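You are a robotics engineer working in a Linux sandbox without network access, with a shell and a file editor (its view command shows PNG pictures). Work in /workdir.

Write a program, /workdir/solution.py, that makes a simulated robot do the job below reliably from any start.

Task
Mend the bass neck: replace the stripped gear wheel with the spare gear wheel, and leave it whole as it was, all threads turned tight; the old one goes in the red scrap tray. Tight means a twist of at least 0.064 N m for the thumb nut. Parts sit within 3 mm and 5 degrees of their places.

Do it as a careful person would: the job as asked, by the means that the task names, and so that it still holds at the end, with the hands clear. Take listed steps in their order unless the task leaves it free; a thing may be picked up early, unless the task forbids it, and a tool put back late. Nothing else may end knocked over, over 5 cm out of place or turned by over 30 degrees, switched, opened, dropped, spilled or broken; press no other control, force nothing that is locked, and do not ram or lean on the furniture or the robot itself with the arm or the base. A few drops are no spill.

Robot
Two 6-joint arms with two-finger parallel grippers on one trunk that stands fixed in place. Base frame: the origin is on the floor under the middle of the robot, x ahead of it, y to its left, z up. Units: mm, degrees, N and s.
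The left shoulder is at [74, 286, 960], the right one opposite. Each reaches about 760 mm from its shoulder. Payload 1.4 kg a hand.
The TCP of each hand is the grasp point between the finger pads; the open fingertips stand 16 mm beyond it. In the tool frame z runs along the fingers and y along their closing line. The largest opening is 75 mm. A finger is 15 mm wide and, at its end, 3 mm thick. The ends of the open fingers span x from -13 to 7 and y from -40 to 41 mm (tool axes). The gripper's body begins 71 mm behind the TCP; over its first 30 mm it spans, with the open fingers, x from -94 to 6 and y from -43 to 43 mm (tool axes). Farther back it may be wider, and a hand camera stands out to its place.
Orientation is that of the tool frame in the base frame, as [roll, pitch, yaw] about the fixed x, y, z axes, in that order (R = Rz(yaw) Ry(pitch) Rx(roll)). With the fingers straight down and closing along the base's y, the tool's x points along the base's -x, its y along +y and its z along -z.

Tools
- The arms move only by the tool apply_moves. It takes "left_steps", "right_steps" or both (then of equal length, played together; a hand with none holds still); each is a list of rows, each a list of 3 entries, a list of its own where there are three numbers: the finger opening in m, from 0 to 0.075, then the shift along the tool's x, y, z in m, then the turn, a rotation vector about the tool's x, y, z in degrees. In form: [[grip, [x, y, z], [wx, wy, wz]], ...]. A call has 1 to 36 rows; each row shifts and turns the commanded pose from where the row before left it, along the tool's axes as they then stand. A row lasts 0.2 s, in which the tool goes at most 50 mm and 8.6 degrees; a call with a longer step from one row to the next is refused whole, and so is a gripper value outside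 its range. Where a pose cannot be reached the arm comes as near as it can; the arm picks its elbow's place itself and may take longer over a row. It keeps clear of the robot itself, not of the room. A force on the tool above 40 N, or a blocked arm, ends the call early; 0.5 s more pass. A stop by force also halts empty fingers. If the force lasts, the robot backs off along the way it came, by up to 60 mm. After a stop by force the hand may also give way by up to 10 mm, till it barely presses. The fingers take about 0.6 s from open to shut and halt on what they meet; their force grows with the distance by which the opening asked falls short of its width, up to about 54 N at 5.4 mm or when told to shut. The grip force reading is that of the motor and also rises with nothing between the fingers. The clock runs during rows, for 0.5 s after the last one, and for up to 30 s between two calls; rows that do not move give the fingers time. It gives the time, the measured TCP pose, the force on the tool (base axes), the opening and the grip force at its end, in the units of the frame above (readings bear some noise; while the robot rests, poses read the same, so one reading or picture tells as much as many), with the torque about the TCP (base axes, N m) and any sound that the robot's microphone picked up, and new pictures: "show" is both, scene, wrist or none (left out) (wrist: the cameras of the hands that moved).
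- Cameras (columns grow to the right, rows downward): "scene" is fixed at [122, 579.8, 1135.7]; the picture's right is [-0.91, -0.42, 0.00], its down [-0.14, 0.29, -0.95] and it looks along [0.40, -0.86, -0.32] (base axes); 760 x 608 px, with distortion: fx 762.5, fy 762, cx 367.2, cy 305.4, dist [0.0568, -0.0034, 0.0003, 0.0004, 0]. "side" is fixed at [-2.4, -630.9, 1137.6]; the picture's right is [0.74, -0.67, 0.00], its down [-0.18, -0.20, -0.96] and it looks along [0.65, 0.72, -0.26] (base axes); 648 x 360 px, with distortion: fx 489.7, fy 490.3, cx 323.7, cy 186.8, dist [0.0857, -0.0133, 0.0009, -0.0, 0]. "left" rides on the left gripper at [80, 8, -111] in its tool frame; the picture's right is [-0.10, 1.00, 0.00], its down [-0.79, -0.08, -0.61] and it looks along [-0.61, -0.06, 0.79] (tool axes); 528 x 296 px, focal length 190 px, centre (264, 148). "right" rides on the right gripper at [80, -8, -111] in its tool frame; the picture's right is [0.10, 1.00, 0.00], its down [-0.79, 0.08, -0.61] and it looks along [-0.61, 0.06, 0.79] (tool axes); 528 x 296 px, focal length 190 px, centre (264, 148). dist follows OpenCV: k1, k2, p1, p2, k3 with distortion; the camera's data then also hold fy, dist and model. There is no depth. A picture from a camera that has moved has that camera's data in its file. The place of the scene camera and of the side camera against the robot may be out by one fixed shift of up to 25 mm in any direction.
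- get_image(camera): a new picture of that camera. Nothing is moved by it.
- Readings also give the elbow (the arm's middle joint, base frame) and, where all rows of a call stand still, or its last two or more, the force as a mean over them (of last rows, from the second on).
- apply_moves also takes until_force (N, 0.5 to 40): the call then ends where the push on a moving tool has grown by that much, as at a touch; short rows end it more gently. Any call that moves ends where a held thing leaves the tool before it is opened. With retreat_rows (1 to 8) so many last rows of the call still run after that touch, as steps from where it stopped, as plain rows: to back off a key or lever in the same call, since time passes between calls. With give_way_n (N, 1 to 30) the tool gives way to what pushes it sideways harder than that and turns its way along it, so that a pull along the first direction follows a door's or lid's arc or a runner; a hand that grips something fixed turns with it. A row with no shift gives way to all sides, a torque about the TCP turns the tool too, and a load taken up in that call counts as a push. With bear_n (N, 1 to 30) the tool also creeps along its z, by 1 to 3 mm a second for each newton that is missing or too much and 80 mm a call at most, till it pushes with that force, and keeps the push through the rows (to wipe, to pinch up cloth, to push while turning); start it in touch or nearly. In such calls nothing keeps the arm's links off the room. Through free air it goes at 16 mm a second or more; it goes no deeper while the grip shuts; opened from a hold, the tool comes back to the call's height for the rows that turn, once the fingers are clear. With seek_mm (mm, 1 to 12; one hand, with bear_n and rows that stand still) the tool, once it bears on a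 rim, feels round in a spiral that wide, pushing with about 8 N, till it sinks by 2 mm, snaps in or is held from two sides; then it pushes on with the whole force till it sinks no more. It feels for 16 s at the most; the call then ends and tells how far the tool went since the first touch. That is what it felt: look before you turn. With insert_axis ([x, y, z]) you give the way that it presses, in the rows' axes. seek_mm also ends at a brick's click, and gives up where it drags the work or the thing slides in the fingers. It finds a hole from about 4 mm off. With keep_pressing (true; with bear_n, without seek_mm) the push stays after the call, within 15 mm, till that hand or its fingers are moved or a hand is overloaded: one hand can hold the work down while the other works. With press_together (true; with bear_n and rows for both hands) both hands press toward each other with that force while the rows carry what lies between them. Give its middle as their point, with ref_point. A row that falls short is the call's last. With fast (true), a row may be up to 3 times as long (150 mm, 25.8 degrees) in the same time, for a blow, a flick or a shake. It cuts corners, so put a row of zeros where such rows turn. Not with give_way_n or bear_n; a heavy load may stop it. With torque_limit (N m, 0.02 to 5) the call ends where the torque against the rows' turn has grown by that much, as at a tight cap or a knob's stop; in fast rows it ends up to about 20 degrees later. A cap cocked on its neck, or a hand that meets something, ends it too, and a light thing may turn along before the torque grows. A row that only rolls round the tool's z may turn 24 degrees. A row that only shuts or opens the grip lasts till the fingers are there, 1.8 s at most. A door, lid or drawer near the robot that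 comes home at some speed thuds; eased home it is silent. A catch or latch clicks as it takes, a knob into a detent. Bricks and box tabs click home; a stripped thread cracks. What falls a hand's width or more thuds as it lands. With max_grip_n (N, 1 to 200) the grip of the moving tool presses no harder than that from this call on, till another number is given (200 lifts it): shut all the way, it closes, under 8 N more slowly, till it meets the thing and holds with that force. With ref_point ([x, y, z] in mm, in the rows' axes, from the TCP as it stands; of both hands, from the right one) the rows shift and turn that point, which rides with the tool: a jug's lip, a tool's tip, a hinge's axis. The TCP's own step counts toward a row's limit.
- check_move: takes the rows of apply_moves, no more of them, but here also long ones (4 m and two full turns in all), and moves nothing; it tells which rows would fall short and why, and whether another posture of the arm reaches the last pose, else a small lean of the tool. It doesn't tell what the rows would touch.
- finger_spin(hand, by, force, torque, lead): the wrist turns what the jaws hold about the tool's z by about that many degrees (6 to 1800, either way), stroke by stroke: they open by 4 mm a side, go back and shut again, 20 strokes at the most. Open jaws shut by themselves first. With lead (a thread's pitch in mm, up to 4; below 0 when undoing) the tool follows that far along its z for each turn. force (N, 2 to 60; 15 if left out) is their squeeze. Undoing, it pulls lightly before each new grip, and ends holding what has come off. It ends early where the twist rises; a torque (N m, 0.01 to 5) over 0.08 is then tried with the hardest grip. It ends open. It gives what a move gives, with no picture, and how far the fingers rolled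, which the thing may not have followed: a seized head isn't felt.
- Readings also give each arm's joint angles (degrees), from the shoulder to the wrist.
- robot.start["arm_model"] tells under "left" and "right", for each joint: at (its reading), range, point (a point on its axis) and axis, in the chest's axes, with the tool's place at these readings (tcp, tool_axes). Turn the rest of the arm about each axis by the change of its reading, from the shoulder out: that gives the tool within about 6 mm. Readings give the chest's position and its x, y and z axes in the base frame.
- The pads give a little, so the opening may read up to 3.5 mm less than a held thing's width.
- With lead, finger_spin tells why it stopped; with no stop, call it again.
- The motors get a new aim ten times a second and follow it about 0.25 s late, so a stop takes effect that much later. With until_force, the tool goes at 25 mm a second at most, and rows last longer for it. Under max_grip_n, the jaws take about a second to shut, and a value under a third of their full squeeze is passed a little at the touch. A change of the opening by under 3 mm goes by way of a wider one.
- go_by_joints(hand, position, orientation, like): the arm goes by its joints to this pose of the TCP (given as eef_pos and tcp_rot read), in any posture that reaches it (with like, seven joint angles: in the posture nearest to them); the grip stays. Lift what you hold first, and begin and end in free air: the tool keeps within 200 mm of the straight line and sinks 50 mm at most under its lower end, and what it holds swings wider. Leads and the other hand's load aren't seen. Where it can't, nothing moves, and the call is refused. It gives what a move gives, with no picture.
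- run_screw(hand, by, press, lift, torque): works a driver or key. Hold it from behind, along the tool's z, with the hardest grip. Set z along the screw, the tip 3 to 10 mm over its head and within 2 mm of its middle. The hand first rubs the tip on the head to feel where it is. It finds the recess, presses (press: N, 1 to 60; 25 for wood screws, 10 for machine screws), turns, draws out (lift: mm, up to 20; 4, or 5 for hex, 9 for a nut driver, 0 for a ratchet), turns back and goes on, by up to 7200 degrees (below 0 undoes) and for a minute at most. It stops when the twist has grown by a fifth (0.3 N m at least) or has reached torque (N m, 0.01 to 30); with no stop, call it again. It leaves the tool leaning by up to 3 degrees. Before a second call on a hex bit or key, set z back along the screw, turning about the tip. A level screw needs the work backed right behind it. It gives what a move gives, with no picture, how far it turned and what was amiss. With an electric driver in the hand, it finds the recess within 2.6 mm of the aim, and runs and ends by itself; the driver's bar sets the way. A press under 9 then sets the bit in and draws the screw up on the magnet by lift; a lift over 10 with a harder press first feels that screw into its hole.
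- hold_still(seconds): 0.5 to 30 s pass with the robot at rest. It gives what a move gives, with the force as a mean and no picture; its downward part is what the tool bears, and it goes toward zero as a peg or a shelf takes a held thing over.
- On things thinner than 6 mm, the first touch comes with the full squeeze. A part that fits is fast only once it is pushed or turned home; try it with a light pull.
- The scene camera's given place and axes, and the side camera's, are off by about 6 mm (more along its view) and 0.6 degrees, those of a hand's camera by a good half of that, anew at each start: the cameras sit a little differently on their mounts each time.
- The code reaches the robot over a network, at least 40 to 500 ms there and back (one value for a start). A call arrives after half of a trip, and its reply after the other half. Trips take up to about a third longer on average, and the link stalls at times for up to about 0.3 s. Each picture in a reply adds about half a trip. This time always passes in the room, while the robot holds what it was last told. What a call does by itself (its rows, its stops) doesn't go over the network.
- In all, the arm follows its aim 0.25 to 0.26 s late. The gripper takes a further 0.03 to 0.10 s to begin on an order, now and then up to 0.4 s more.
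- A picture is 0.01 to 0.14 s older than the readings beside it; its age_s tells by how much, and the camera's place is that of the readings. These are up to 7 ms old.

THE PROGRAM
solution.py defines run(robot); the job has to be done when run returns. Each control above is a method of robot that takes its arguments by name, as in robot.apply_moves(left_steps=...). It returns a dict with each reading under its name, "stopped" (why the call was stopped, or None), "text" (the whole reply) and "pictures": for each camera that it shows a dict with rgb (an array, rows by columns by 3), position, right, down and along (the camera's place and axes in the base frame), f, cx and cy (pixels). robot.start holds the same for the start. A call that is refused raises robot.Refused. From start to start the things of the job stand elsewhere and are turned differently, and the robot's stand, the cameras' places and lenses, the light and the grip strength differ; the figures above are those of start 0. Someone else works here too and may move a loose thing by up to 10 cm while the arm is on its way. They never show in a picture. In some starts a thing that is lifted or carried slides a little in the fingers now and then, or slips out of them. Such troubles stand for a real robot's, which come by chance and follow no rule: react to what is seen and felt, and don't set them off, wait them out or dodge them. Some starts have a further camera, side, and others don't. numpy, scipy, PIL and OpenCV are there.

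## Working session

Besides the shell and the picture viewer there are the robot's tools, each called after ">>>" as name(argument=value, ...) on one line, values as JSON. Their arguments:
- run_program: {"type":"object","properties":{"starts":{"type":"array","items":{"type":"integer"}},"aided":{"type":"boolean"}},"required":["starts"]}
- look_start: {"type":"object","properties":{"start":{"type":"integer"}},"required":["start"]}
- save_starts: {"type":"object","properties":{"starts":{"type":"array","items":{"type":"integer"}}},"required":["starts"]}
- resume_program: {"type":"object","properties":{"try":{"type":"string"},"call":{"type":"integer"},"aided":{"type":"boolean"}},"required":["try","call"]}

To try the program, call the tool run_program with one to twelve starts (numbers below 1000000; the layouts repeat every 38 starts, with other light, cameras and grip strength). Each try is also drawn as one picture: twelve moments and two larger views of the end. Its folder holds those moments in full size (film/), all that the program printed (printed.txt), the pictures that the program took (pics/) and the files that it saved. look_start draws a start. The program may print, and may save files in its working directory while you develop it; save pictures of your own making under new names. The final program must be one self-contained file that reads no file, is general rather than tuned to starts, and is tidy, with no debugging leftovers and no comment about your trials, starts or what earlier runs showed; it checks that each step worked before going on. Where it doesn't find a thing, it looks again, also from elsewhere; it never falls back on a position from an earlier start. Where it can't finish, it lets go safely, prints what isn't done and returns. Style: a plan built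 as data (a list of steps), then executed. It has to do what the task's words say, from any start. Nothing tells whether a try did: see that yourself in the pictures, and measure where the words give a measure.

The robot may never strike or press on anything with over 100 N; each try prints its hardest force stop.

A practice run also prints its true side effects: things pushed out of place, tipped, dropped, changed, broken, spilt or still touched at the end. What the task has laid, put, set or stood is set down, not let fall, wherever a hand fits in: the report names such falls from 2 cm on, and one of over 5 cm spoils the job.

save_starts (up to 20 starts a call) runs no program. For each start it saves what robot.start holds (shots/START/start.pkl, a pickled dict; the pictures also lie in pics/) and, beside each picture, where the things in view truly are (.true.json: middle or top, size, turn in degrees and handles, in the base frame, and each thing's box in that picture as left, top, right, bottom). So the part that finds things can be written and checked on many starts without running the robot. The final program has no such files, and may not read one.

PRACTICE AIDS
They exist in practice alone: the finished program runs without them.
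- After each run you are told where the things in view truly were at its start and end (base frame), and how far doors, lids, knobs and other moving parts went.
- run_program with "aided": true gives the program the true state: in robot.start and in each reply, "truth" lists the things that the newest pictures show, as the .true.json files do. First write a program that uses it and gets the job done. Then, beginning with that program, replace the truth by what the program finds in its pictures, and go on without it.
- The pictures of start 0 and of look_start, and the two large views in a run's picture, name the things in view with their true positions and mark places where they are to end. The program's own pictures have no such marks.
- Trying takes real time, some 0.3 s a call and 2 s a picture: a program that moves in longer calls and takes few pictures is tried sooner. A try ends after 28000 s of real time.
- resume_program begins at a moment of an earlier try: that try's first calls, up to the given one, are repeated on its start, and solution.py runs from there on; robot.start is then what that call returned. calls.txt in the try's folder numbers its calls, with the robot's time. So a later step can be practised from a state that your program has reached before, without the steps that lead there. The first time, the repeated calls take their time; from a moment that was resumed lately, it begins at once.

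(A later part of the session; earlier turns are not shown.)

```bash
cd /workdir; sed -n 1,290p src/e_job.py
```

```text
# ---------------------------------------------------------------- getting about

# Where the hands look over the bench from: x, y, z, heading and lean (degrees).
LOOKOUTS = {"right": [(380, -110, 930, 30, 0), (400, -40, 920, 100, 0), (420, -160, 920, -40, 0),
                      (300, 0, 920, 45, 0), (450, -100, 920, 25, 15)],
            "left": [(450, 130, 920, -95, 0), (400, 60, 920, -35, 0), (420, 80, 920, 45, 0),
                     (560, 80, 900, -25, 25), (300, 150, 920, -30, 0)]}
PARKING = {"right": (240, -280, 1000, 0, 5), "left": (240, 300, 1000, 0, 5)}


def pose_from(row):
    return np.array(row[:3], float), pointing(row[3] * DEG, row[4] * DEG)


class Bench:
    """The two arms, what they know of the bench, and how they move loose parts about on it."""

    def __init__(self, robot):
        self.left, self.right = Arm(robot, "left"), Arm(robot, "right")
        self.head = self.tray = None
        self.space = Space()
        self.places = {}        # where each loose part was last seen, or lost
        self.attempt = 0
        self.dice = np.random.default_rng(1)

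    def on_table(self, point):
        return at_height(point, self.head.table)

    def safe_height(self, arm, rot):
        """The height of the TCP at which the whole hand clears the headstock."""
        return self.head.middle[2] + 20 - (arm.hull(50) @ rot.T)[:, 2].min()

    def rise(self, arm):
        place, rot = arm.pose()
        if self.head and place[2] < self.safe_height(arm, rot) - 4:
            place = at_height(place, self.safe_height(arm, rot) + 2)
            inward = unit(at_height(arm.chain.points[0] - place, 0))
            back = next((back for back in range(0, 60, 5) if arm.room_at(place + back * inward, rot) > DEG), 0)
            arm.go(place + back * inward, rot, step=12.0)

    def park(self, arm):
        if not arm.parked:
            self.rise(arm)
            arm.go(*pose_from(PARKING[arm.side]), step=40.0)
            arm.parked = True

    def travel(self, arm, place, rot, grip=None):
        """Go to a pose, or over it if it is low, with the other arm out of the way; and look."""
        self.park(self.left if arm is self.right else self.right)
        arm.parked = False
        self.rise(arm)
        if self.head:
            place = at_height(place, max(place[2], self.safe_height(arm, rot)))
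        arm.settle(place, rot, grip=grip, show="wrist")
        if arm.opening > 74 and len(arm.mount.shots) < 6:
            arm.mount.learn(arm.reply["pictures"][arm.side], arm.opening)
        if self.head:
            self.head.sight(arm)
        view = arm.view()
        if arm.sighted:
            self.space.add(view)
        return view

    def reach(self, arm, place, rot, tolerance, **options):
        """Bring the tool to a pose in free air, as exactly as the nuts in the picture tell it."""
        for _ in range(6):
            arm.settle(place, rot, show="wrist", **options)
            self.head.sight(arm)
            if (np.abs(arm.tips() - place - TIP * rot[:, 2]) < tolerance).all():
                return

    def risk(self, points, wanted=None):
        """For each point, how likely it is to be inside something."""
        height = points[..., 2] - self.head.middle[2]
        clear = self.space.free(points)
        clear |= (height > 10) & (np.linalg.norm((points - self.head.middle)[..., :2], axis=-1) < 150)
        if self.tray:
            clear |= self.tray.clears(points)
        for part, place in self.places.items():
            if part is not wanted:
                clear &= np.linalg.norm(points - place, axis=-1) > part.radius + 7
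        return ~clear * np.where(height > 25, 0.1, 1.0)

    def ways_to(self, arm, point, opening, wanted=None, leans=(0, 10, 20, 30, 35, 40, 45, 50)):
        """Poses that bring the fingertips down on a point: cost and pose, the cheapest first."""
        poses = []
        for lean in np.array(leans) * DEG:
            for roll in np.arange(-105, 106, 10) * DEG:
                heading = arm.bearing(point) + roll
                rot, forward = pointing(heading, lean), turn([0, 0, heading])[:, 0]
                place = point - rot @ [6.0, 0.0, TIP] - forward * 5.5 * max(0.0, 1 - lean / (45 * DEG))
                if arm.room_at(at_height(place, self.safe_height(arm, rot) + 4), rot) > 2 * DEG:
                    poses.append((lean / (10 * DEG) + abs(roll), place, rot))
            if poses and lean >= poses[0][0] * 10 * DEG + 20 * DEG:
                break
        margins = np.array([(x, y, z) for x, y in ((6, 0), (-6, 0), (0, 6), (0, -6)) for z in (2, 25, 50)])
        ways = []
        for cost, place, rot in poses:
            risk = self.risk(place + (arm.hull(opening) @ rot.T)[:, None] + margins, wanted).sum()
            if risk < 40:
                ways.append((cost + risk + self.dice.normal() * 0.5 * self.attempt, place, rot))
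        return sorted(ways, key=lambda way: way[0])

    def vantage(self, arm, points, roll):
        """A pose from which the hand's camera sees these points well."""
        middle, shot, choices = points.mean(0), arm.hand_view(), []
        out = turn([0, 0, arm.bearing(middle)])
        for lean, back, side in itertools.product((0, 15, 30), range(-40, 201, 20), (-50, 0, 50)):
            rot = pointing(arm.bearing(middle) + roll, lean * DEG)
            place = at_height(middle + out @ [-back, side, 0], self.safe_height(arm, rot) + 25)
            view = shot.posed(place + rot @ shot.place, rot @ shot.axes)
            seen = view.sees(view.project(points)).mean()
            choices.append((seen - length(view.place - middle) / 1000 - lean / 300, place, rot))
        for _, place, rot in sorted(choices, key=lambda choice: -choice[0]):
            if arm.room_at(place, rot) > 4 * DEG and self.risk(place + arm.hull(75) @ rot.T).sum() < 1.5:
                return place, rot
        raise Trouble(f"the {arm.side} hand has no view of {np.round(middle)}")

    def views_of(self, points, arms):
        """Ever more views: first of these points, if there are any, then of the whole bench."""
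        for arm in arms if points is not None else []:
            for roll in (0, 70, -70):
                try:
                    pose = self.vantage(arm, points, roll * DEG)
                except Trouble:
                    continue
                yield self.travel(arm, *pose, grip=None if arm.load else 75)
        for arm in arms:
            for row in LOOKOUTS[arm.side]:
                yield self.travel(arm, *pose_from(row), grip=None if arm.load else 75)

    def nearest_first(self, point):
        return sorted((self.right, self.left), key=lambda arm: length(point - arm.chain.points[0]))

    def locate(self, part):
        """Look for a loose part, and note where it lies. Tells whether it was found."""
        last = self.places.get(part)
        middle = self.on_table(self.head.middle) if last is None else last
        for view in self.views_of(None if last is None else last + 50 * circle(12), self.nearest_first(middle)):
            place = find_part(view, part, middle, 300)
            if place is not None:
                self.places[part] = place
                return True
        return False

    def locate_tray(self, arms):
        for view in self.views_of(self.tray and self.tray.corners, arms):
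            tray = Tray.find(view, self.on_table(self.head.middle))
            if tray:
                self.tray = tray
                return view
        raise Trouble("the red tray is nowhere to be seen")

    # -- loose parts

    def pick(self, arm, part, place, rot):
        """Pick a part off the mat, with the fingertips down at the mat. Tells whether it was still there."""
        offset, opening = place - self.places[part], 2 * part.radius + 18
        seen = find_part(self.travel(arm, place, rot, opening), part, self.places[part], 140)
        if seen is None:
            if not self.locate(part):
                raise Trouble(f"the {part.name} is nowhere to be seen")
            return False
        moved, self.places[part] = length(seen - self.places[part]), seen
        if moved > 12:
            return False
        for height in (25, 6):
            arm.settle(self.places[part] + offset + height * UP, rot, step=15.0, show="wrist")
            view = arm.view()
            if unit(view.place - seen)[2] > 0.6:
                seen = find_part(view, part, self.places[part], 20)
                if seen is None or length(seen - self.places[part]) > 8:
                    return False
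                self.places[part] = seen
        arm.go(self.places[part] + offset - 6 * UP, rot, step=4.0)
        arm.close()
        if not arm.holds(part):
            arm.open(opening)
            return False
        place, rot = arm.pose()
        touch = place[2] + (arm.hull(arm.opening) @ rot.T)[:, 2].min()
        arm.load = Load(part, at_height(self.places.pop(part), touch), (place, rot))
        return True

    def take(self, part, arm, leans):
        """Get a loose part into this hand; where it can't reach, any hand first brings the part nearer."""
        for _ in range(7):
            if part not in self.places and not self.locate(part):
                raise Trouble(f"the {part.name} is nowhere to be seen")
            point, opening = self.places[part], 2 * part.radius + 18
            direct = self.ways_to(arm, point, opening, part, leans)[:1]
            choices = [(cost, arm, place, rot, False) for cost, place, rot in direct]
            if not choices or choices[0][0] > 8:
                for helper in (self.right, self.left):
                    choices += [(cost + 6, helper, place, rot, True)
                                for cost, place, rot in self.ways_to(helper, point, opening, part)[:1]]
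            if not choices:
                raise Trouble(f"no hand can get at the {part.name}")
            _, hand, place, rot, relay = min(choices, key=lambda choice: choice[0])
            if self.pick(hand, part, place, rot):
                if not relay:
                    return
                self.lay_aside(hand)
        raise Trouble(f"the {part.name} could not be picked up")

    def free_spots(self):
        """Clear places on the mat near the work, the best first."""
        line = np.arange(-260, 261, 4.0)
        points = self.on_table(self.head.work) + np.stack(np.meshgrid(line, line, 1.0), -1)[:, :, 0]
        room = 4 * ndimage.distance_transform_edt(self.risk(points) == 0)
        score = np.minimum(room, 42) - 0.1 * np.linalg.norm(points - self.head.work, axis=-1)
        for arm, most in ((self.right, 460), (self.left, 500)):
            score[np.linalg.norm((points - arm.chain.points[0])[..., :2], axis=-1) > most] = -99
        while score.max() > -15:
            best = points[np.unravel_index(score.argmax(), score.shape)]
            score[np.linalg.norm(points - best, axis=-1) < 18] = -99
            yield self.on_table(best)

    def lower(self, arm, point, rot, press):
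        """Set the load down on a point, let go and rise."""
        part, points = arm.load.part, np.vstack([arm.load.rims(), arm.hull(arm.opening)]) @ rot.T
        place = at_height(point - rot @ arm.load.bottom, point[2] - points[:, 2].min())
        arm.settle(place + 16 * UP, rot, step=15.0)
        arm.go(place - press * UP, rot, step=4.0)
        arm.open(2 * part.radius + 16)
        self.places[part] = self.on_table(point)
        self.rise(arm)

    def lay_aside(self, arm):
        """Lay the load on a clear spot of the mat that both hands can reach."""
        part, choices = arm.load.part, []
        opening = 2 * part.radius + 18
        for rank, spot in enumerate(itertools.islice(self.free_spots(), 8)):
            again = self.ways_to(self.right, spot, opening, leans=(0,))
            for cost, place, rot in self.ways_to(arm, spot, opening) if again else []:
                tilt = np.arccos(min(1.0, (rot @ arm.load.axes)[2, 2]))
                if tilt < 35 * DEG:
                    choices.append((cost + again[0][0] + tilt / (8 * DEG) + 0.7 * rank, spot, place, rot))
            if choices and min(choice[0] for choice in choices) < 0.7 * rank + 1.5:
                break
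        taken = []
        for _, spot, place, rot in sorted(choices, key=lambda choice: choice[0]):
            if any(length(spot - other) < 1 for other in taken):
                continue
            view = self.travel(arm, place, rot)
            mat, valid, points = view.from_above(mat_mask(view), spot, 24)
            if (valid & (mat < 0.5) & (np.linalg.norm(points - spot, axis=-1) < 24)).sum() < 60:
                self.lower(arm, spot, rot, 5.0)
                return
            taken.append(spot)
        raise Trouble(f"there is no room on the mat for the {part.name}")

    def recover(self):
        """After a trouble: note what was lost, lay down what is held, and get the hands off the work."""
        for arm in (self.right, self.left):
            if arm.load and not arm.holds(arm.load.part):
                self.places[arm.load.part] = self.on_table(arm.tips())
                arm.open(30)
            if not arm.load and arm.grip == 0:
                arm.open(min(75.0, arm.opening + 14))
            self.rise(arm)
            if arm.load:
                self.lay_aside(arm)


# ---------------------------------------------------------------- the repair

class Repair(Bench):
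    """The steps of the job. Each checks its result, raises Trouble if that is wrong, and may be repeated."""

    def __init__(self, robot):
        super().__init__(robot)
        self.taken_off = set()
        self.strokes = 0        # half turns by which the nut is undone
        self.idle_twists = []   # what the wrist's own friction reads as

    def tcp_at(self, depth):
        """The place of the upright TCP over the stud with the fingertips so far below the top of the stack."""
        return self.head.work + (TIP - depth) * UP

    def stroke_ends(self):
        bearing = self.right.bearing(self.head.work)
        return bearing - 90 * DEG, bearing + 90 * DEG

    def grip_axes(self, part):
        """Gear wheels are gripped across the neck, clear of the worm; the washer along it, in full view."""
        if part is NUT:
            return pointing(self.stroke_ends()[1])
```

```bash
cd /workdir; sed -n 290,570p src/e_job.py; cat dev.py
```

```text
            return pointing(self.stroke_ends()[1])
        bearing = self.right.bearing(self.head.work)
        heading = self.head.heading + (90 * DEG if part is WASHER else 0.0)
        return pointing(bearing + (heading - bearing + 90 * DEG) % np.pi - 90 * DEG)

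    def find_head(self):
        arm, views = self.right, []
        for count, view in enumerate(self.views_of(None, [arm])):
            if not self.head:
                self.head = Head.find(view, arm.camera_doubt(view)[1])
                if not self.head or not self.head.sight(arm):
                    self.head = None
                    continue
            views.append(arm.view())
            if count >= 2:
                break
        if not self.head:
            raise Trouble("the headstock is nowhere to be seen")
        for roll in (85, 0, -85):
            views.append(self.travel(arm, *self.vantage(arm, self.head.rings(), roll * DEG)))
        self.head.pick_stripped(views)

    def find_the_rest(self):
        for roll in (-60, 0, 60):
            self.travel(self.left, *self.vantage(self.left, self.head.rings(), roll * DEG))
        if not self.left.sighted:
            raise Trouble("the left hand's camera doesn't find the tuners")
        self.travel(self.left, *pose_from(LOOKOUTS["left"][0]))
        middle = self.on_table(self.head.middle)
        for view, _ in self.space.views:
            self.tray = Tray.find(view, middle) or self.tray
            place = find_part(view, SPARE, middle, 300)
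            if place is not None:
                self.places[SPARE] = place
        if not self.tray:
            self.locate_tray([self.left, self.right])
        if SPARE not in self.places and not self.locate(SPARE):
            raise Trouble("the spare gear wheel is nowhere to be seen")

    def over_stud(self, rot, opening=None):
        arm = self.right
        self.travel(arm, self.tcp_at(0), rot, opening)
        self.reach(arm, self.tcp_at(-8), rot, 2.5)
        if not self.head.sight(arm):
            raise Trouble("the tuners are not in sight")

    def grip_nut(self, heading, force):
        arm, depth = self.right, NUT.seat - 1 - min(0.5 * self.strokes, 6.0)
        self.reach(arm, self.tcp_at(depth), pointing(heading), np.array([2.0, 2.0, 1.5]))
        arm.close(force)
        if not arm.holds(NUT):
            raise Trouble("the thumb nut is not between the fingers")
        return depth

    def nut_is_loose(self, heading, depth):
        """Pull lightly at the nut; if it stays, ease off again."""
        arm, before = self.right, self.right.tips()[2]
        arm.go(self.tcp_at(depth - 15), pointing(heading), step=5.0)
        if arm.tips()[2] > max(before + 3, self.head.work[2] - depth + 6):
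            return True
        arm.go(self.tcp_at(depth), pointing(heading))
        return False

    def unscrew(self):
        arm, (first, last) = self.right, self.stroke_ends()
        self.over_stud(pointing(first), 34)
        self.head.marks = self.head.others
        for _ in range(24):
            depth = self.grip_nut(first, 30)
            arm.swing(self.tcp_at(depth), (first, last), rise=2.0)
            self.strokes += 1
            bottom, pose = self.head.work - (NUT.seat - min(0.5 * self.strokes, 7.0)) * UP, arm.pose()
            if self.nut_is_loose(last, depth):
                arm.load = Load(NUT, bottom, pose)
                arm.close()
                return
            arm.open(34)
            arm.swing(self.tcp_at(depth - 2), (last, first))
        raise Trouble("the thumb nut doesn't come off")

    def lift_off(self, part):
        arm, rot, opening = self.right, self.grip_axes(part), 2 * part.radius + 12
        self.over_stud(rot, opening)
        depth = part.seat - 1.5
        for _ in range(3):
            self.reach(arm, self.tcp_at(depth), rot, np.array([1.5, 1.5, 0.9]))
            arm.close()
            if arm.holds(part):
                arm.load = Load(part, self.head.work - part.seat * UP, arm.pose())
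                arm.go(self.tcp_at(-14), rot, step=4.0)
                return
            depth += -1.0 if arm.opening > 2 * part.radius else 1.0
            arm.open(opening)
        raise Trouble(f"the {part.name} is not on the stud")

    def take_off(self, part):
        """Take a part off the stud and lay it on the mat."""
        if part in self.places and self.locate(part):
            return
        self.places.pop(part, None)
        self.unscrew() if part is NUT else self.lift_off(part)
        self.lay_aside(self.right)
        self.check_laid(self.right, part)

    def check_laid(self, arm, part):
        place = find_part(arm.view(), part, self.places[part], 40)
        if place is None:
            raise Trouble(f"the {part.name} is not where it was laid")
        self.places[part] = place

    def in_tray(self, arm):
        return self.tray.holds(self.locate_tray([arm]), OLD)

    def scrap(self):
        """Lay the stripped gear wheel in the red tray."""
        if self.attempt and self.in_tray(self.left):
            return
        arm = min((self.left, self.right), key=lambda arm: (self.ways_to(arm, self.tray.floor, 40) or [[99]])[0][0])
        self.take(OLD, arm, (0, 10, 20, 30))
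        for _ in range(3):
            self.locate_tray([arm])
            ways = [way for way in self.ways_to(arm, self.tray.floor, 40) if (way[2] @ arm.load.axes)[2, 2] > 0.6]
            if not ways:
                raise Trouble("the red tray is out of reach")
            view = self.travel(arm, *ways[0][1:])
            if self.tray.still_there(view):
                self.lower(arm, self.tray.floor, ways[0][2], 1.0)
                break
        if arm.load or not self.in_tray(arm):
            raise Trouble("the stripped gear wheel is not in the tray")
        del self.places[OLD]

    def weigh_up(self):
        """Measure, against the mat, how the load sits in the fingers. Tells whether it sits well."""
        arm, load = self.right, self.right.load
        up = load.part.height * load.axes[:, 2]
        top, share = fit_part(arm.hand_view(), load.part, load.bottom + up, (3.0, 0.4, 0.01), load.axes)
        load.bottom = top - up
        return share > 0.45 and abs(load.bottom[0]) < 4.5

    def set_on_stud(self, part, rot):
        """Bring the load's hole over the stud and push lightly. Gives the TCP's place with the load on its seat."""
        arm = self.right
        seated = self.head.work - part.seat * UP - rot @ arm.load.bottom
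        level = seated + (part.seat - 1) * UP       # the load rests on the stud's end
        self.reach(arm, level + 3.5 * UP, rot, np.array([0.7, 0.7, 1.5]))
        arm.go(level - 8 * UP, rot, step=2.0)
        return seated, level

    def slide_on(self, part):
        arm, rot = self.right, self.grip_axes(part)
        self.over_stud(rot)
        for _ in range(3):
            seated, level = self.set_on_stud(part, rot)
            if arm.pose()[0][2] > level[2] - 3:
                arm.go(level - 8 * UP, rot, shake=True)
            if arm.pose()[0][2] < level[2] - 3:
                arm.go(seated - 4 * UP, rot, step=3.0)
                if arm.pose()[0][2] > seated[2] + 2:
                    arm.go(seated - 5 * UP, rot, shake=True)
                if arm.pose()[0][2] < seated[2] + 4:
                    arm.open(2 * part.radius + 14)
                    return
            arm.go(level + 14 * UP, rot, step=4.0)
        raise Trouble(f"the {part.name} doesn't go onto the stud")

    def start_thread(self):
        arm, (first, last) = self.right, self.stroke_ends()
        self.over_stud(pointing(last))
        for _ in range(3):
            _, level = self.set_on_stud(NUT, pointing(last))
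            depth = self.head.work[2] + TIP - level[2]
            arm.swing(self.tcp_at(depth + 6), (last, first), round_point=arm.load.bottom)
            if not self.nut_is_loose(first, depth):
                arm.open(34)
                self.strokes = max(self.strokes - 1, 10)
                return
            arm.swing(self.tcp_at(-15), (first, last))
        raise Trouble("the thumb nut doesn't take the thread")

    def put_on(self, part):
        """Fetch a part from the mat and put it on the stud."""
        arm = self.right
        if not (self.attempt and part not in self.places):
            self.take(part, arm, (0,))
            place, rot = arm.pose()
            arm.go(place + 45 * UP, rot, step=10.0, show="wrist")
            if not self.weigh_up():
                raise Trouble(f"the {part.name} sits badly in the fingers")
            self.start_thread() if part is NUT else self.slide_on(part)
        if part is not NUT:
            self.over_stud(self.grip_axes(WASHER), 40)
            if not self.head.shows(arm.view(), part):
                self.places[part] = self.on_table(self.head.work)
                raise Trouble(f"the {part.name} is not on the stud")

    def nut_is_tight(self):
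        """With the hardest grip, turn on in small steps until the twist is well over what is asked."""
        arm, heading = self.right, self.right.bearing(self.head.work) + 30 * DEG
        depth = self.grip_nut(heading, 200)
        idle = np.clip(np.median(self.idle_twists or [0.0]), 0.04, 0.3)
        for _ in range(20):
            arm.swing(self.tcp_at(depth), (heading, heading - 2.5 * DEG))
            heading -= 2.5 * DEG
            if arm.twist - idle > FIRM_TWIST:
                print(f"the thumb nut bears a twist of {arm.twist - idle:.2f} N m")
                break
        tight = arm.twist - idle > FIRM_TWIST
        arm.open(34)
        return tight

    def tighten(self):
        arm, (first, last) = self.right, self.stroke_ends()
        if arm.tips()[2] > self.head.work[2] + 5:
            self.over_stud(pointing(last), 34)
        for _ in range(24):
            arm.swing(self.tcp_at(1), (heading_of(arm.pose()[1]), last))
            depth, home = self.grip_nut(last, 15), False
            try:
                arm.swing(self.tcp_at(depth), (last, first), rise=-0.5, torque_limit=0.1)
                self.idle_twists.append(arm.twist)
                self.strokes = max(self.strokes - 1, 0)
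            except Stopped:
                home = True
            arm.open(34)
            if (home or self.strokes < 1) and self.nut_is_tight():
                return
        raise Trouble("the thumb nut doesn't get tight")

    def inspect(self):
        """The mended tuner has to stand as high as the others, on a brass wheel."""
        arm = self.right
        self.over_stud(self.grip_axes(WASHER), 60)
        higher = self.head.stands_higher(arm.view())
        if abs(higher) > 2.5:
            raise Trouble(f"the thumb nut stands {higher:.1f} mm higher than the others")

    def withdraw(self):
        self.recover()
        for arm in (self.right, self.left):
            self.park(arm)


FIRM_TWIST = 0.18       # N m; the task asks for 0.064
ATTEMPTS = 5
PLAN = [
    ("find the tuner with the stripped gear wheel", Repair.find_head),
    ("find the spare gear wheel and the red tray", Repair.find_the_rest),
    ("take off the thumb nut", Repair.take_off, NUT),
    ("take off the washer", Repair.take_off, WASHER),
    ("take off the stripped gear wheel", Repair.take_off, OLD),
    ("lay the stripped gear wheel in the red tray", Repair.scrap),
    ("put on the spare gear wheel", Repair.put_on, SPARE),
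    ("put on the washer", Repair.put_on, WASHER),
    ("start the thumb nut", Repair.put_on, NUT),
    ("tighten the thumb nut", Repair.tighten),
    ("inspect the tuner", Repair.inspect),
]


def carry_out(job, title, step, *arguments):
    """Try a step until it has worked. Tells whether it did."""
    for job.attempt in range(ATTEMPTS):
        try:
            if job.attempt:
                job.recover()
            step(job, *arguments)
            print("done:", title)
            return True
        except Trouble as trouble:
            print(f"trying to {title}: {trouble}")
    return False


def run(robot):
    job = Repair(robot)
    for number, step in enumerate(PLAN):
        if not carry_out(job, *step):
            print("NOT DONE:", "; ".join(title for title, *_ in PLAN[number:]))
            break
    carry_out(job, "take the hands away", Repair.withdraw)
import glob,pickle,os,numpy as np
np.set_printoptions(precision=2,suppress=True,linewidth=200,formatter={'float':lambda x:'%.2f'%x})
def load(g):
    for f in sorted(glob.glob('/workdir/src/*.py')): exec(compile(open(f).read(),f,'exec'),g)
def extra(o): return ' | '.join(l for l in o['text'].split('\n') if l and not l.startswith(('left_','right_','chest','clock','right joints','left joints')))
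def tru(o,name,near=None):
    T=[t for t in o.get('truth',[]) if t['name']==name]
    if near is not None: T=sorted(T,key=lambda t:np.linalg.norm(np.array(t['centre'])-near))[:1]
    return [(t['centre'],t['tilt'],t['yaw']) for t in T]
def t6(R):
    tcp,_,A,P=R.chain.links(R.joints)
    return float(A[5]@(np.array(R.reply[R.side+'_torque'])+np.cross(tcp-P[5],R.force)/1000))
import cv2,copy
def _pack(o):
    o=dict(o)
    for k in('scene','left','right','side'): o.pop(k,None)
    o['pictures']={c:dict(p,rgb=cv2.imencode('.png',p['rgb'])[1]) for c,p in o.get('pictures',{}).items()}
    return o
def _unpack(o):
    o=dict(o); o['pictures']={c:dict(p,rgb=cv2.imdecode(p['rgb'],1)) for c,p in o['pictures'].items()}
    return o
def readlog(run):
    out=[]
    with open(f'/workdir/runs/{run}/log.pkl','rb') as f:
        while True:
            try: out.append(pickle.load(f))
            except EOFError: return out
class EndOfLog(BaseException): pass
class _Refused(Exception): pass
class Rec:
    """records calls; replays the first n calls of an earlier run"""
    def __init__(s,robot,run=None,n=10**9):
        s.robot=robot; s.old=readlog(run)[:n+1] if run else []; s.n=0
        s.Refused=robot.Refused if robot else _Refused
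        s.f=open('log.pkl','wb') if robot else None
        e=s.old[0] if s.old else ('start',{},_pack(robot.start))
        s.start=_unpack(e[2]); s.put(e); s.last=s.start; s.truth=s.start.get('truth')
    def put(s,e):
        if s.f: pickle.dump(e,s.f); s.f.flush()
    @property
    def live(s): return s.n>=len(s.old)
    def __getattr__(s,name):
        if name.startswith('_'): raise AttributeError(name)
        def call(**kw):
            s.n+=1
            if s.n<len(s.old):
                e=s.old[s.n]
                if e[0]!=name: print('REPLAY MISMATCH',s.n,e[0],name); raise EndOfLog
                o=_unpack(e[2])
            elif s.robot is None: raise EndOfLog
            else: o=getattr(s.robot,name)(**kw); e=(name,kw,_pack(o))
            s.put(e); s.last=o; s.truth=o.get('truth',s.truth); return o
        return call
```

```bash
cd /workdir; ls runs/017_start1 | head; cut -c1-190 runs/017_start1/trace.txt | sed 's/carry_out>//; s/>settle>go>play/>S/; s/>go>play/>G/; s/>play//' | sed -n 1,130p
```

```text
calls.txt
film
film.png
log.pkl
pics
printed.txt
solution.py
trace.txt
#0 t0 l __init__ tip [262.77 71.39 963.30] h-0 l0 op 74.9 gf 0 F [0.10 -0.90 0.20] Tz 0.00 
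#0 t0 r __init__ tip [322.53 -227.62 962.70] h-0 l0 op 74.9 gf 0 F [0.60 0.40 0.50] Tz -0.02 
#1 t3 l find_head>views_of>travel>park>go tip [244.98 299.83 983.07] h0 l5 op 74.9 gf 0 F [-0.20 -0.30 1.10] Tz 0.03 
#2 t7 r find_head>views_of>travel>settle>go tip [379.30 -109.70 914.30] h30 l0 op 74.9 gf 0 F [1.50 0.10 0.50] Tz -0.02 
#3 t14 r find_head>views_of>travel>settle>go tip [399.59 -40.15 901.55] h100 l0 op 74.9 gf 0 F [-0.80 -1.10 -0.80] Tz 0.02 
#4 t23 r find_head>views_of>travel>settle>go tip [418.99 -159.54 906.53] h-40 l0 op 74.9 gf 0 F [-1.10 -0.50 -0.30] Tz 0.02 
#5 t23 r find_head>views_of>travel>settle>go tip [419.09 -159.13 906.13] h-40 l0 op 74.9 gf 0 F [-1.10 -0.80 -0.40] Tz 0.05 
#6 t32 r find_head>travel>settle>go tip [454.36 -61.83 861.29] h116 l0 op 74.9 gf 0 F [1.90 0.00 0.20] Tz -0.01 
#7 t33 r find_head>travel>settle>go tip [456.69 -61.73 865.32] h116 l0 op 74.9 gf 0 F [-2.00 -1.80 -1.70] Tz 0.01 
#8 t40 r find_head>travel>settle>go tip [427.72 -16.96 867.50] h31 l0 op 74.9 gf 0 F [-1.40 -0.20 0.10] Tz -0.01 
#9 t48 r find_head>travel>settle>go tip [455.03 -59.43 864.96] h-54 l0 op 74.9 gf 0 F [0.50 0.60 0.00] Tz 0.02 
== done: find the tuner with the stripped gear wheel
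#11 t51 r find_the_rest>travel>park>go tip [-164.82 -229.61 163.67] h-0 l5 op 74.9 gf 0 F [1.10 0.30 0.60] Tz -0.03 
#12 t58 l find_the_rest>travel>settle>go tip [-46.53 7.23 47.69] h-102 l0 op 74.9 gf 0 F [0.50 -1.00 0.50] Tz -0.01 
#13 t64 l find_the_rest>travel>settle>go tip [-27.64 59.72 42.89] h-42 l0 op 74.9 gf 0 F [6.40 -4.80 1.30] Tz 0.02 
#14 t70 l find_the_rest>travel>settle>go tip [18.96 81.49 41.72] h17 l0 op 74.9 gf 0 F [1.80 -1.40 -0.60] Tz 0.00 
#15 t78 l find_the_rest>travel>settle>go tip [40.81 181.14 86.99] h-95 l0 op 74.9 gf 0 F [-1.00 0.30 0.70] Tz -0.02 
== done: find the spare gear wheel and the red tray
#16 t84 l take_off>unscrew>over_stud>travel>park>go tip [-165.38 351.40 162.00] h-0 l5 op 74.9 gf 0 F [0.20 -0.80 1.30] Tz -0.04 
#17 t90 r take_off>unscrew>over_stud>travel>settle>go tip [0.07 -0.23 20.84] h-54 l0 op 33.5 gf 0 F [0.40 0.40 0.90] Tz 0.04 
#18 t94 r take_off>unscrew>over_stud>reach>settle>go tip [-0.54 0.27 5.45] h-55 l0 op 33.5 gf 0 F [0.00 -0.90 0.80] Tz -0.01 
#19 t97 r take_off>unscrew>grip_nut>reach>settle>go tip [-0.25 -0.74 -6.33] h-54 l0 op 33.5 gf 0 F [0.80 0.20 0.90] Tz 0.02 
#20 t99 r take_off>unscrew>grip_nut>close tip [0.30 -1.13 -7.91] h-54 l0 op 17.2 gf 27 F [-1.40 -0.20 0.60] Tz 0.02 
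#21 t105 r take_off>unscrew>swing tip [-1.59 1.93 -6.33] h125 l1 op 16.8 gf 29 F [0.70 1.50 -0.50] Tz -0.03 
#22 t106 r take_off>unscrew>nut_is_loose>go tip [-2.63 1.02 -5.48] h125 l1 op 16.8 gf 29 F [-1.80 -1.30 -6.20] Tz -0.04 
#23 t108 r take_off>unscrew>nut_is_loose>go tip [-1.27 1.66 -6.44] h125 l1 op 16.8 gf 29 F [1.40 2.80 1.90] Tz -0.04 
#24 t109 r take_off>unscrew>open tip [-1.36 1.86 -6.44] h125 l1 op 33.9 gf 0 F [1.40 0.90 -0.10] Tz -0.07 
#25 t115 r take_off>unscrew>swing tip [-2.00 0.76 -8.04] h-54 l0 op 33.9 gf 0 F [-5.00 -2.20 -0.30] Tz 0.02 
#26 t118 r take_off>unscrew>grip_nut>reach>settle>go tip [-0.23 1.56 -7.75] h-55 l0 op 33.9 gf 0 F [5.30 2.60 -0.40] Tz -0.03 
#27 t120 r take_off>unscrew>grip_nut>close tip [-0.48 1.12 -6.86] h-55 l0 op 17.2 gf 26 F [1.50 0.40 -0.30] Tz 0.01 
#28 t126 r take_off>unscrew>swing tip [-0.20 -0.02 -5.32] h125 l0 op 17.2 gf 27 F [1.80 0.50 1.10] Tz -0.02 
#29 t128 r take_off>unscrew>nut_is_loose>go tip [-1.03 -1.05 -4.38] h125 l1 op 17.2 gf 27 F [-0.10 -0.70 -7.00] Tz -0.04 
#30 t129 r take_off>unscrew>nut_is_loose>go tip [-0.24 0.18 -5.55] h125 l0 op 17.2 gf 27 F [1.60 1.10 1.30] Tz 0.02 
#31 t130 r take_off>unscrew>open tip [-0.55 -0.76 -7.23] h125 l0 op 33.9 gf 0 F [1.00 -0.20 0.00] Tz 0.02 
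#32 t136 r take_off>unscrew>swing tip [-1.73 0.08 -6.49] h-54 l1 op 33.9 gf 0 F [4.90 2.80 -2.10] Tz 0.04 
#33 t139 r take_off>unscrew>grip_nut>reach>settle>go tip [-0.10 -0.47 -5.86] h-54 l0 op 33.9 gf 0 F [-0.50 -0.50 0.70] Tz -0.01 
#34 t141 r take_off>unscrew>grip_nut>close tip [0.45 -0.95 -6.07] h-55 l0 op 16.8 gf 28 F [1.10 0.20 -0.30] Tz 0.01 
#35 t147 r take_off>unscrew>swing tip [-0.61 0.95 -4.43] h125 l1 op 16.8 gf 27 F [0.40 1.20 2.30] Tz -0.03 
#36 t149 r take_off>unscrew>nut_is_loose>go tip [-1.92 -0.15 -3.58] h125 l0 op 16.8 gf 28 F [-1.00 -0.40 -5.70] Tz -0.01 
#37 t150 r take_off>unscrew>nut_is_loose>go tip [-0.46 0.39 -4.73] h125 l1 op 16.8 gf 28 F [-0.70 0.00 1.70] Tz 0.00 
#38 t151 r take_off>unscrew>open tip [-0.63 0.22 -4.60] h125 l0 op 33.9 gf 0 F [-0.60 -0.60 0.40] Tz -0.01 
#39 t157 r take_off>unscrew>swing tip [-1.62 0.15 -7.31] h-54 l0 op 33.9 gf 0 F [0.90 0.20 0.20] Tz 0.01 
#40 t160 r take_off>unscrew>grip_nut>reach>settle>go tip [-2.19 -0.39 -6.06] h-54 l0 op 33.9 gf 0 F [-5.60 -3.60 -0.20] Tz -0.02 
#41 t162 r take_off>unscrew>grip_nut>close tip [-0.06 -0.03 -5.20] h-55 l0 op 16.8 gf 28 F [-1.60 -1.40 -0.80] Tz -0.03 
#42 t168 r take_off>unscrew>swing tip [-0.04 0.33 -3.11] h125 l0 op 16.8 gf 28 F [4.80 5.90 -0.60] Tz -0.06 
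#43 t170 r take_off>unscrew>nut_is_loose>go tip [-0.97 -0.87 -2.77] h125 l0 op 16.8 gf 28 F [1.50 0.20 -5.90] Tz -0.06 
#44 t171 r take_off>unscrew>nut_is_loose>go tip [-0.11 -0.32 -3.54] h125 l0 op 16.8 gf 28 F [1.00 1.70 2.10] Tz -0.01 
#45 t172 r take_off>unscrew>open tip [-0.24 -0.36 -3.69] h125 l0 op 33.9 gf 0 F [1.10 0.80 -0.30] Tz 0.01 
#46 t178 r take_off>unscrew>swing tip [-0.38 1.12 -5.96] h-54 l0 op 33.9 gf 0 F [2.50 0.90 -0.60] Tz 0.04 
#47 t182 r take_off>unscrew>grip_nut>reach>settle>go tip [0.49 0.81 -4.36] h-54 l0 op 33.9 gf 0 F [1.50 0.10 0.70] Tz 0.02 
#48 t183 r take_off>unscrew>grip_nut>close tip [-0.29 0.48 -3.86] h-54 l0 op 16.8 gf 29 F [1.50 0.10 2.00] Tz 0.02 
#49 t189 r take_off>unscrew>swing tip [-0.18 -0.09 -2.17] h125 l0 op 16.8 gf 28 F [2.40 1.40 0.10] Tz -0.04 
#50 t191 r take_off>unscrew>nut_is_loose>go tip [-0.57 -0.88 -1.68] h125 l0 op 16.8 gf 28 F [2.50 2.40 -3.80] Tz -0.08 
#51 t192 r take_off>unscrew>nut_is_loose>go tip [0.10 -0.18 -2.52] h125 l0 op 16.8 gf 28 F [3.50 2.80 4.20] Tz 0.02 
#52 t193 r take_off>unscrew>open tip [0.08 -0.58 -2.72] h125 l0 op 33.9 gf 0 F [2.00 1.30 0.50] Tz -0.02 
#53 t199 r take_off>unscrew>swing tip [-1.55 2.17 -4.97] h-54 l0 op 33.9 gf 0 F [5.80 2.80 -0.90] Tz 0.04 
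#54 t202 r take_off>unscrew>grip_nut>reach>settle>go tip [-1.07 -0.31 -5.75] h-54 l0 op 33.9 gf 0 F [-1.10 -0.30 -0.30] Tz 0.01 
#55 t204 r take_off>unscrew>grip_nut>close tip [0.06 -0.20 -5.81] h-55 l0 op 17.2 gf 26 F [0.00 -0.40 -0.50] Tz -0.02 
#56 t210 r take_off>unscrew>swing tip [-0.07 0.28 -3.72] h125 l0 op 17.2 gf 26 F [1.10 1.80 -0.40] Tz -0.03 
#57 t212 r take_off>unscrew>nut_is_loose>go tip [-1.48 -0.58 -2.87] h125 l1 op 17.2 gf 26 F [-1.30 -1.20 -5.70] Tz -0.02 
#58 t213 r take_off>unscrew>nut_is_loose>go tip [-0.42 0.91 -4.03] h125 l0 op 17.2 gf 27 F [1.50 2.00 1.90] Tz -0.01 
#59 t214 r take_off>unscrew>open tip [-0.43 0.71 -3.93] h125 l0 op 33.9 gf 0 F [0.10 0.10 0.10] Tz 0.01 
#60 t220 r take_off>unscrew>swing tip [-0.98 1.09 -3.73] h-54 l0 op 33.9 gf 0 F [1.50 0.60 -1.00] Tz 0.01 
#61 t223 r take_off>unscrew>grip_nut>reach>settle>go tip [1.52 0.25 -2.35] h-55 l0 op 33.9 gf 0 F [3.30 2.40 -0.60] Tz 0.00 
#62 t225 r take_off>unscrew>grip_nut>close tip [0.31 -0.35 -3.00] h-54 l0 op 16.8 gf 28 F [0.80 -0.20 1.30] Tz -0.02 
#63 t231 r take_off>unscrew>swing tip [-1.50 1.79 -1.10] h125 l1 op 16.8 gf 28 F [5.70 4.50 0.60] Tz -0.01 
#64 t233 r take_off>unscrew>nut_is_loose>go tip [-2.03 0.52 -0.13] h125 l1 op 16.8 gf 28 F [-0.70 -0.90 -6.00] Tz -0.02 
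#65 t234 r take_off>unscrew>nut_is_loose>go tip [-0.77 1.33 -1.37] h125 l1 op 16.8 gf 28 F [1.00 1.20 2.30] Tz -0.01 
#66 t235 r take_off>unscrew>open tip [-0.88 1.24 -1.58] h125 l1 op 33.9 gf 0 F [1.90 0.60 0.40] Tz -0.03 
#67 t241 r take_off>unscrew>swing tip [-2.22 0.72 -4.77] h-54 l0 op 33.9 gf 0 F [0.90 0.40 -0.20] Tz 0.02 
#68 t244 r take_off>unscrew>grip_nut>reach>settle>go tip [0.01 1.24 -2.87] h-54 l0 op 33.9 gf 0 F [-0.50 0.30 -0.10] Tz 0.03 
#69 t246 r take_off>unscrew>grip_nut>close tip [-0.38 0.71 -3.79] h-55 l0 op 16.8 gf 28 F [0.90 1.20 -0.60] Tz 0.00 
#70 t252 r take_off>unscrew>swing tip [0.09 0.12 -1.86] h125 l0 op 16.8 gf 27 F [2.00 2.00 2.10] Tz -0.05 
#71 t254 r take_off>unscrew>nut_is_loose>go tip [-1.20 -0.61 -1.10] h125 l1 op 16.8 gf 28 F [-0.20 -1.30 -4.80] Tz -0.06 
#72 t255 r take_off>unscrew>nut_is_loose>go tip [-0.15 0.01 -2.04] h125 l0 op 16.8 gf 28 F [1.70 1.50 3.50] Tz -0.03 
#73 t256 r take_off>unscrew>open tip [-0.97 -1.51 -3.73] h125 l0 op 33.9 gf 0 F [0.10 0.70 0.90] Tz 0.01 
#74 t262 r take_off>unscrew>swing tip [-1.39 -0.80 -4.35] h-54 l1 op 33.9 gf 0 F [-2.70 -1.80 0.90] Tz -0.04 
#75 t266 r take_off>unscrew>grip_nut>reach>settle>go tip [0.22 -0.56 -3.69] h-54 l0 op 33.9 gf 0 F [0.60 1.60 -0.30] Tz 0.03 
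#76 t267 r take_off>unscrew>grip_nut>close tip [0.71 -0.88 -4.20] h-54 l0 op 16.8 gf 27 F [1.80 1.20 0.60] Tz -0.05 
#77 t273 r take_off>unscrew>swing tip [-1.38 0.64 -2.50] h125 l1 op 16.8 gf 28 F [-2.70 -0.70 -0.60] Tz -0.01 
#78 t275 r take_off>unscrew>nut_is_loose>go tip [-2.21 0.43 -1.49] h125 l1 op 16.8 gf 27 F [0.40 0.00 -5.40] Tz -0.04 
#79 t276 r take_off>unscrew>nut_is_loose>go tip [-1.44 1.45 -2.63] h125 l1 op 16.8 gf 28 F [-2.20 -1.20 2.40] Tz 0.01 
#80 t277 r take_off>unscrew>open tip [-1.21 1.14 -2.54] h125 l1 op 33.9 gf 0 F [-0.10 1.10 -0.80] Tz 0.01 
#81 t283 r take_off>unscrew>swing tip [-3.77 0.07 -3.85] h-54 l1 op 33.9 gf 0 F [1.30 1.60 -0.40] Tz 0.00 
#82 t287 r take_off>unscrew>grip_nut>reach>settle>go tip [-1.05 0.38 -1.79] h-54 l0 op 33.9 gf 0 F [-0.80 -1.10 -0.10] Tz -0.01 
#83 t288 r take_off>unscrew>grip_nut>close tip [0.36 0.23 -2.18] h-55 l0 op 16.8 gf 28 F [2.00 0.10 1.40] Tz -0.02 
#84 t294 r take_off>unscrew>swing tip [-0.62 0.97 -0.05] h125 l0 op 16.8 gf 28 F [4.90 4.10 1.10] Tz -0.01 
#85 t296 r take_off>unscrew>nut_is_loose>go tip [-1.49 -0.58 0.51] h125 l1 op 16.8 gf 28 F [0.60 0.00 -5.10] Tz -0.04 
#86 t297 r take_off>unscrew>nut_is_loose>go tip [-0.68 0.36 -0.17] h125 l0 op 16.8 gf 28 F [2.00 2.50 1.00] Tz -0.05 
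#87 t298 r take_off>unscrew>open tip [-0.87 -0.72 -3.01] h125 l0 op 33.9 gf 0 F [0.20 0.40 1.00] Tz -0.06 
#88 t304 r take_off>unscrew>swing tip [-1.90 -0.53 -3.94] h-54 l1 op 33.9 gf 0 F [0.80 1.20 -2.00] Tz 0.00 
#89 t308 r take_off>unscrew>grip_nut>reach>settle>go tip [-0.88 -1.18 -5.11] h-55 l0 op 33.9 gf 0 F [-0.90 0.10 -0.20] Tz 0.04 
#90 t311 r take_off>unscrew>grip_nut>reach>settle>go tip [0.96 1.23 0.79] h-54 l0 op 33.9 gf 0 F [0.40 1.00 0.30] Tz -0.03 
#91 t315 r take_off>unscrew>grip_nut>reach>settle>go tip [-0.98 -0.64 -3.36] h-55 l0 op 33.9 gf 0 F [1.20 1.40 0.80] Tz -0.01 
#92 t316 r take_off>unscrew>grip_nut>close tip [-0.71 0.30 -3.17] h-55 l0 op 17.2 gf 26 F [0.90 1.40 -0.20] Tz 0.03 
#93 t322 r take_off>unscrew>swing tip [-0.42 0.15 -1.04] h125 l1 op 17.2 gf 27 F [0.80 1.30 0.30] Tz -0.01 
#94 t324 r take_off>unscrew>nut_is_loose>go tip [-1.25 -0.93 -0.46] h125 l1 op 17.2 gf 26 F [-1.60 -2.20 -6.90] Tz -0.02 
#95 t325 r take_off>unscrew>nut_is_loose>go tip [-0.00 -0.18 -1.21] h125 l1 op 17.2 gf 26 F [2.10 2.90 1.90] Tz -0.04 
#96 t326 r take_off>unscrew>open tip [0.03 -0.41 -1.08] h125 l0 op 33.9 gf 0 F [0.10 0.00 0.80] Tz 0.04 
#97 t332 r take_off>unscrew>swing tip [-1.47 1.71 -2.27] h-54 l0 op 33.9 gf 0 F [0.60 0.40 0.20] Tz 0.03 
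#98 t336 r take_off>unscrew>grip_nut>reach>settle>go tip [0.46 1.47 0.62] h-54 l0 op 33.9 gf 0 F [-1.30 -1.00 -0.30] Tz 0.01 
#99 t339 r take_off>unscrew>grip_nut>reach>settle>go tip [-0.11 -1.06 -3.69] h-55 l0 op 33.9 gf 0 F [-0.30 -0.40 0.30] Tz 0.00 
#100 t343 r take_off>unscrew>grip_nut>reach>settle>go tip [0.45 0.38 -0.87] h-55 l0 op 33.9 gf 0 F [2.50 0.60 0.50] Tz 0.04 
#101 t344 r take_off>unscrew>grip_nut>close tip [0.40 0.28 -0.65] h-55 l0 op 16.8 gf 27 F [1.70 1.10 0.20] Tz 0.01 
#102 t351 r take_off>unscrew>swing tip [-0.21 0.44 1.09] h126 l0 op 16.8 gf 28 F [1.80 1.40 2.10] Tz -0.02 
#103 t352 r take_off>unscrew>nut_is_loose>go tip [-1.29 -1.05 7.35] h126 l1 op 16.8 gf 28 F [-0.30 -0.40 -1.20] Tz 0.00 
#104 t353 r take_off>unscrew>close tip [-1.39 -0.75 7.35] h126 l1 op 16.8 gf 50 F [-0.10 0.10 -1.20] Tz 0.00 
#105 t356 r take_off>lay_aside>travel>rise>go tip [-2.68 -2.32 16.95] h126 l1 op 16.8 gf 50 F [0.70 -0.90 -0.80] Tz -0.01 
#106 t360 r take_off>lay_aside>travel>settle>go tip [-84.64 67.36 18.13] h105 l0 op 16.8 gf 50 F [1.00 0.70 -0.10] Tz -0.01 
#107 t365 r take_off>lay_aside>lower>settle>go tip [-83.05 70.64 -60.83] h105 l0 op 16.8 gf 50 F [0.70 0.70 0.30] Tz -0.01 
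#108 t367 r take_off>lay_aside>lower>go tip [-84.43 69.68 -79.35] h105 l0 op 16.8 gf 50 F [-0.50 -0.70 1.10] Tz 0.00 
#109 t368 r take_off>lay_aside>lower>open tip [-84.48 69.07 -80.53] h105 l0 op 33.5 gf 0 F [-0.20 0.60 1.70] Tz 0.03 
#110 t371 r take_off>lay_aside>lower>rise>go tip [-85.07 67.21 17.68] h105 l0 op 33.5 gf 0 F [0.40 0.80 -0.40] Tz 0.03 
== done: take off the thumb nut
#112 t376 r take_off>lift_off>over_stud>travel>settle>go tip [0.27 0.28 22.68] h44 l0 op 27.7 gf 0 F [1.90 0.60 -0.20] Tz 0.02 
#113 t380 r take_off>lift_off>over_stud>reach>settle>go tip [-1.31 -0.78 4.09] h44 l0 op 27.7 gf 0 F [-5.60 -3.00 -1.30] Tz 0.01 
#114 t383 r take_off>lift_off>over_stud>reach>settle>go tip [0.34 -0.89 7.76] h43 l0 op 27.7 gf 0 F [-0.20 0.90 0.20] Tz -0.01 
#115 t387 r take_off>lift_off>reach>settle>go tip [0.03 0.11 -10.33] h43 l0 op 27.7 gf 0 F [1.20 1.30 -0.10] Tz 0.01 
#116 t390 r take_off>lift_off>reach>settle>go tip [0.33 -0.58 -11.98] h43 l0 op 27.7 gf 0 F [-0.50 -0.80 0.50] Tz 0.02 
#117 t392 r take_off>lift_off>close tip [0.05 -0.53 -11.82] h43 l0 op 14.8 gf 50 F [-0.90 -0.80 -0.70] Tz 0.00 
#118 t394 r take_off>lift_off>go tip [-0.46 -0.45 10.30] h43 l1 op 14.8 gf 50 F [0.80 -0.50 -0.30] Tz 0.06 
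#119 t398 r take_off>lay_aside>travel>rise>go tip [-0.67 -1.79 22.37] h43 l1 op 14.8 gf 50 F [-1.50 -0.50 -0.60] Tz 0.00 
#120 t402 r take_off>lay_aside>travel>settle>go tip [-103.49 124.21 20.61] h92 l0 op 14.8 gf 50 F [-1.30 -1.40 -0.20] Tz 0.03 
#121 t407 r take_off>lay_aside>lower>settle>go tip [-104.96 123.38 -66.85] h92 l0 op 14.8 gf 50 F [0.30 1.50 -0.10] Tz -0.03 
#122 t409 r take_off>lay_aside>lower>go tip [-103.37 126.02 -79.64] h92 l1 op 14.8 gf 50 F [0.10 -1.10 0.70] Tz -0.04 
#123 t410 r take_off>lay_aside>lower>open tip [-102.14 126.37 -79.74] h92 l1 op 32.0 gf 0 F [-1.20 -1.50 0.80] Tz -0.02 
#124 t413 r take_off>lay_aside>lower>rise>go tip [-101.86 126.17 21.56] h92 l0 op 32.0 gf 0 F [3.60 5.30 -1.30] Tz 0.03 
== done: take off the washer
#126 t421 r take_off>lift_off>over_stud>travel>settle>go tip [0.81 -0.49 22.13] h-47 l0 op 37.1 gf 0 F [-1.40 -0.60 -1.10] Tz -0.03 
#127 t422 r take_off>lift_off>over_stud>travel>settle>go tip [0.72 -0.10 22.22] h-47 l0 op 37.1 gf 0 F [-1.00 -0.70 -0.50] Tz 0.01 
```

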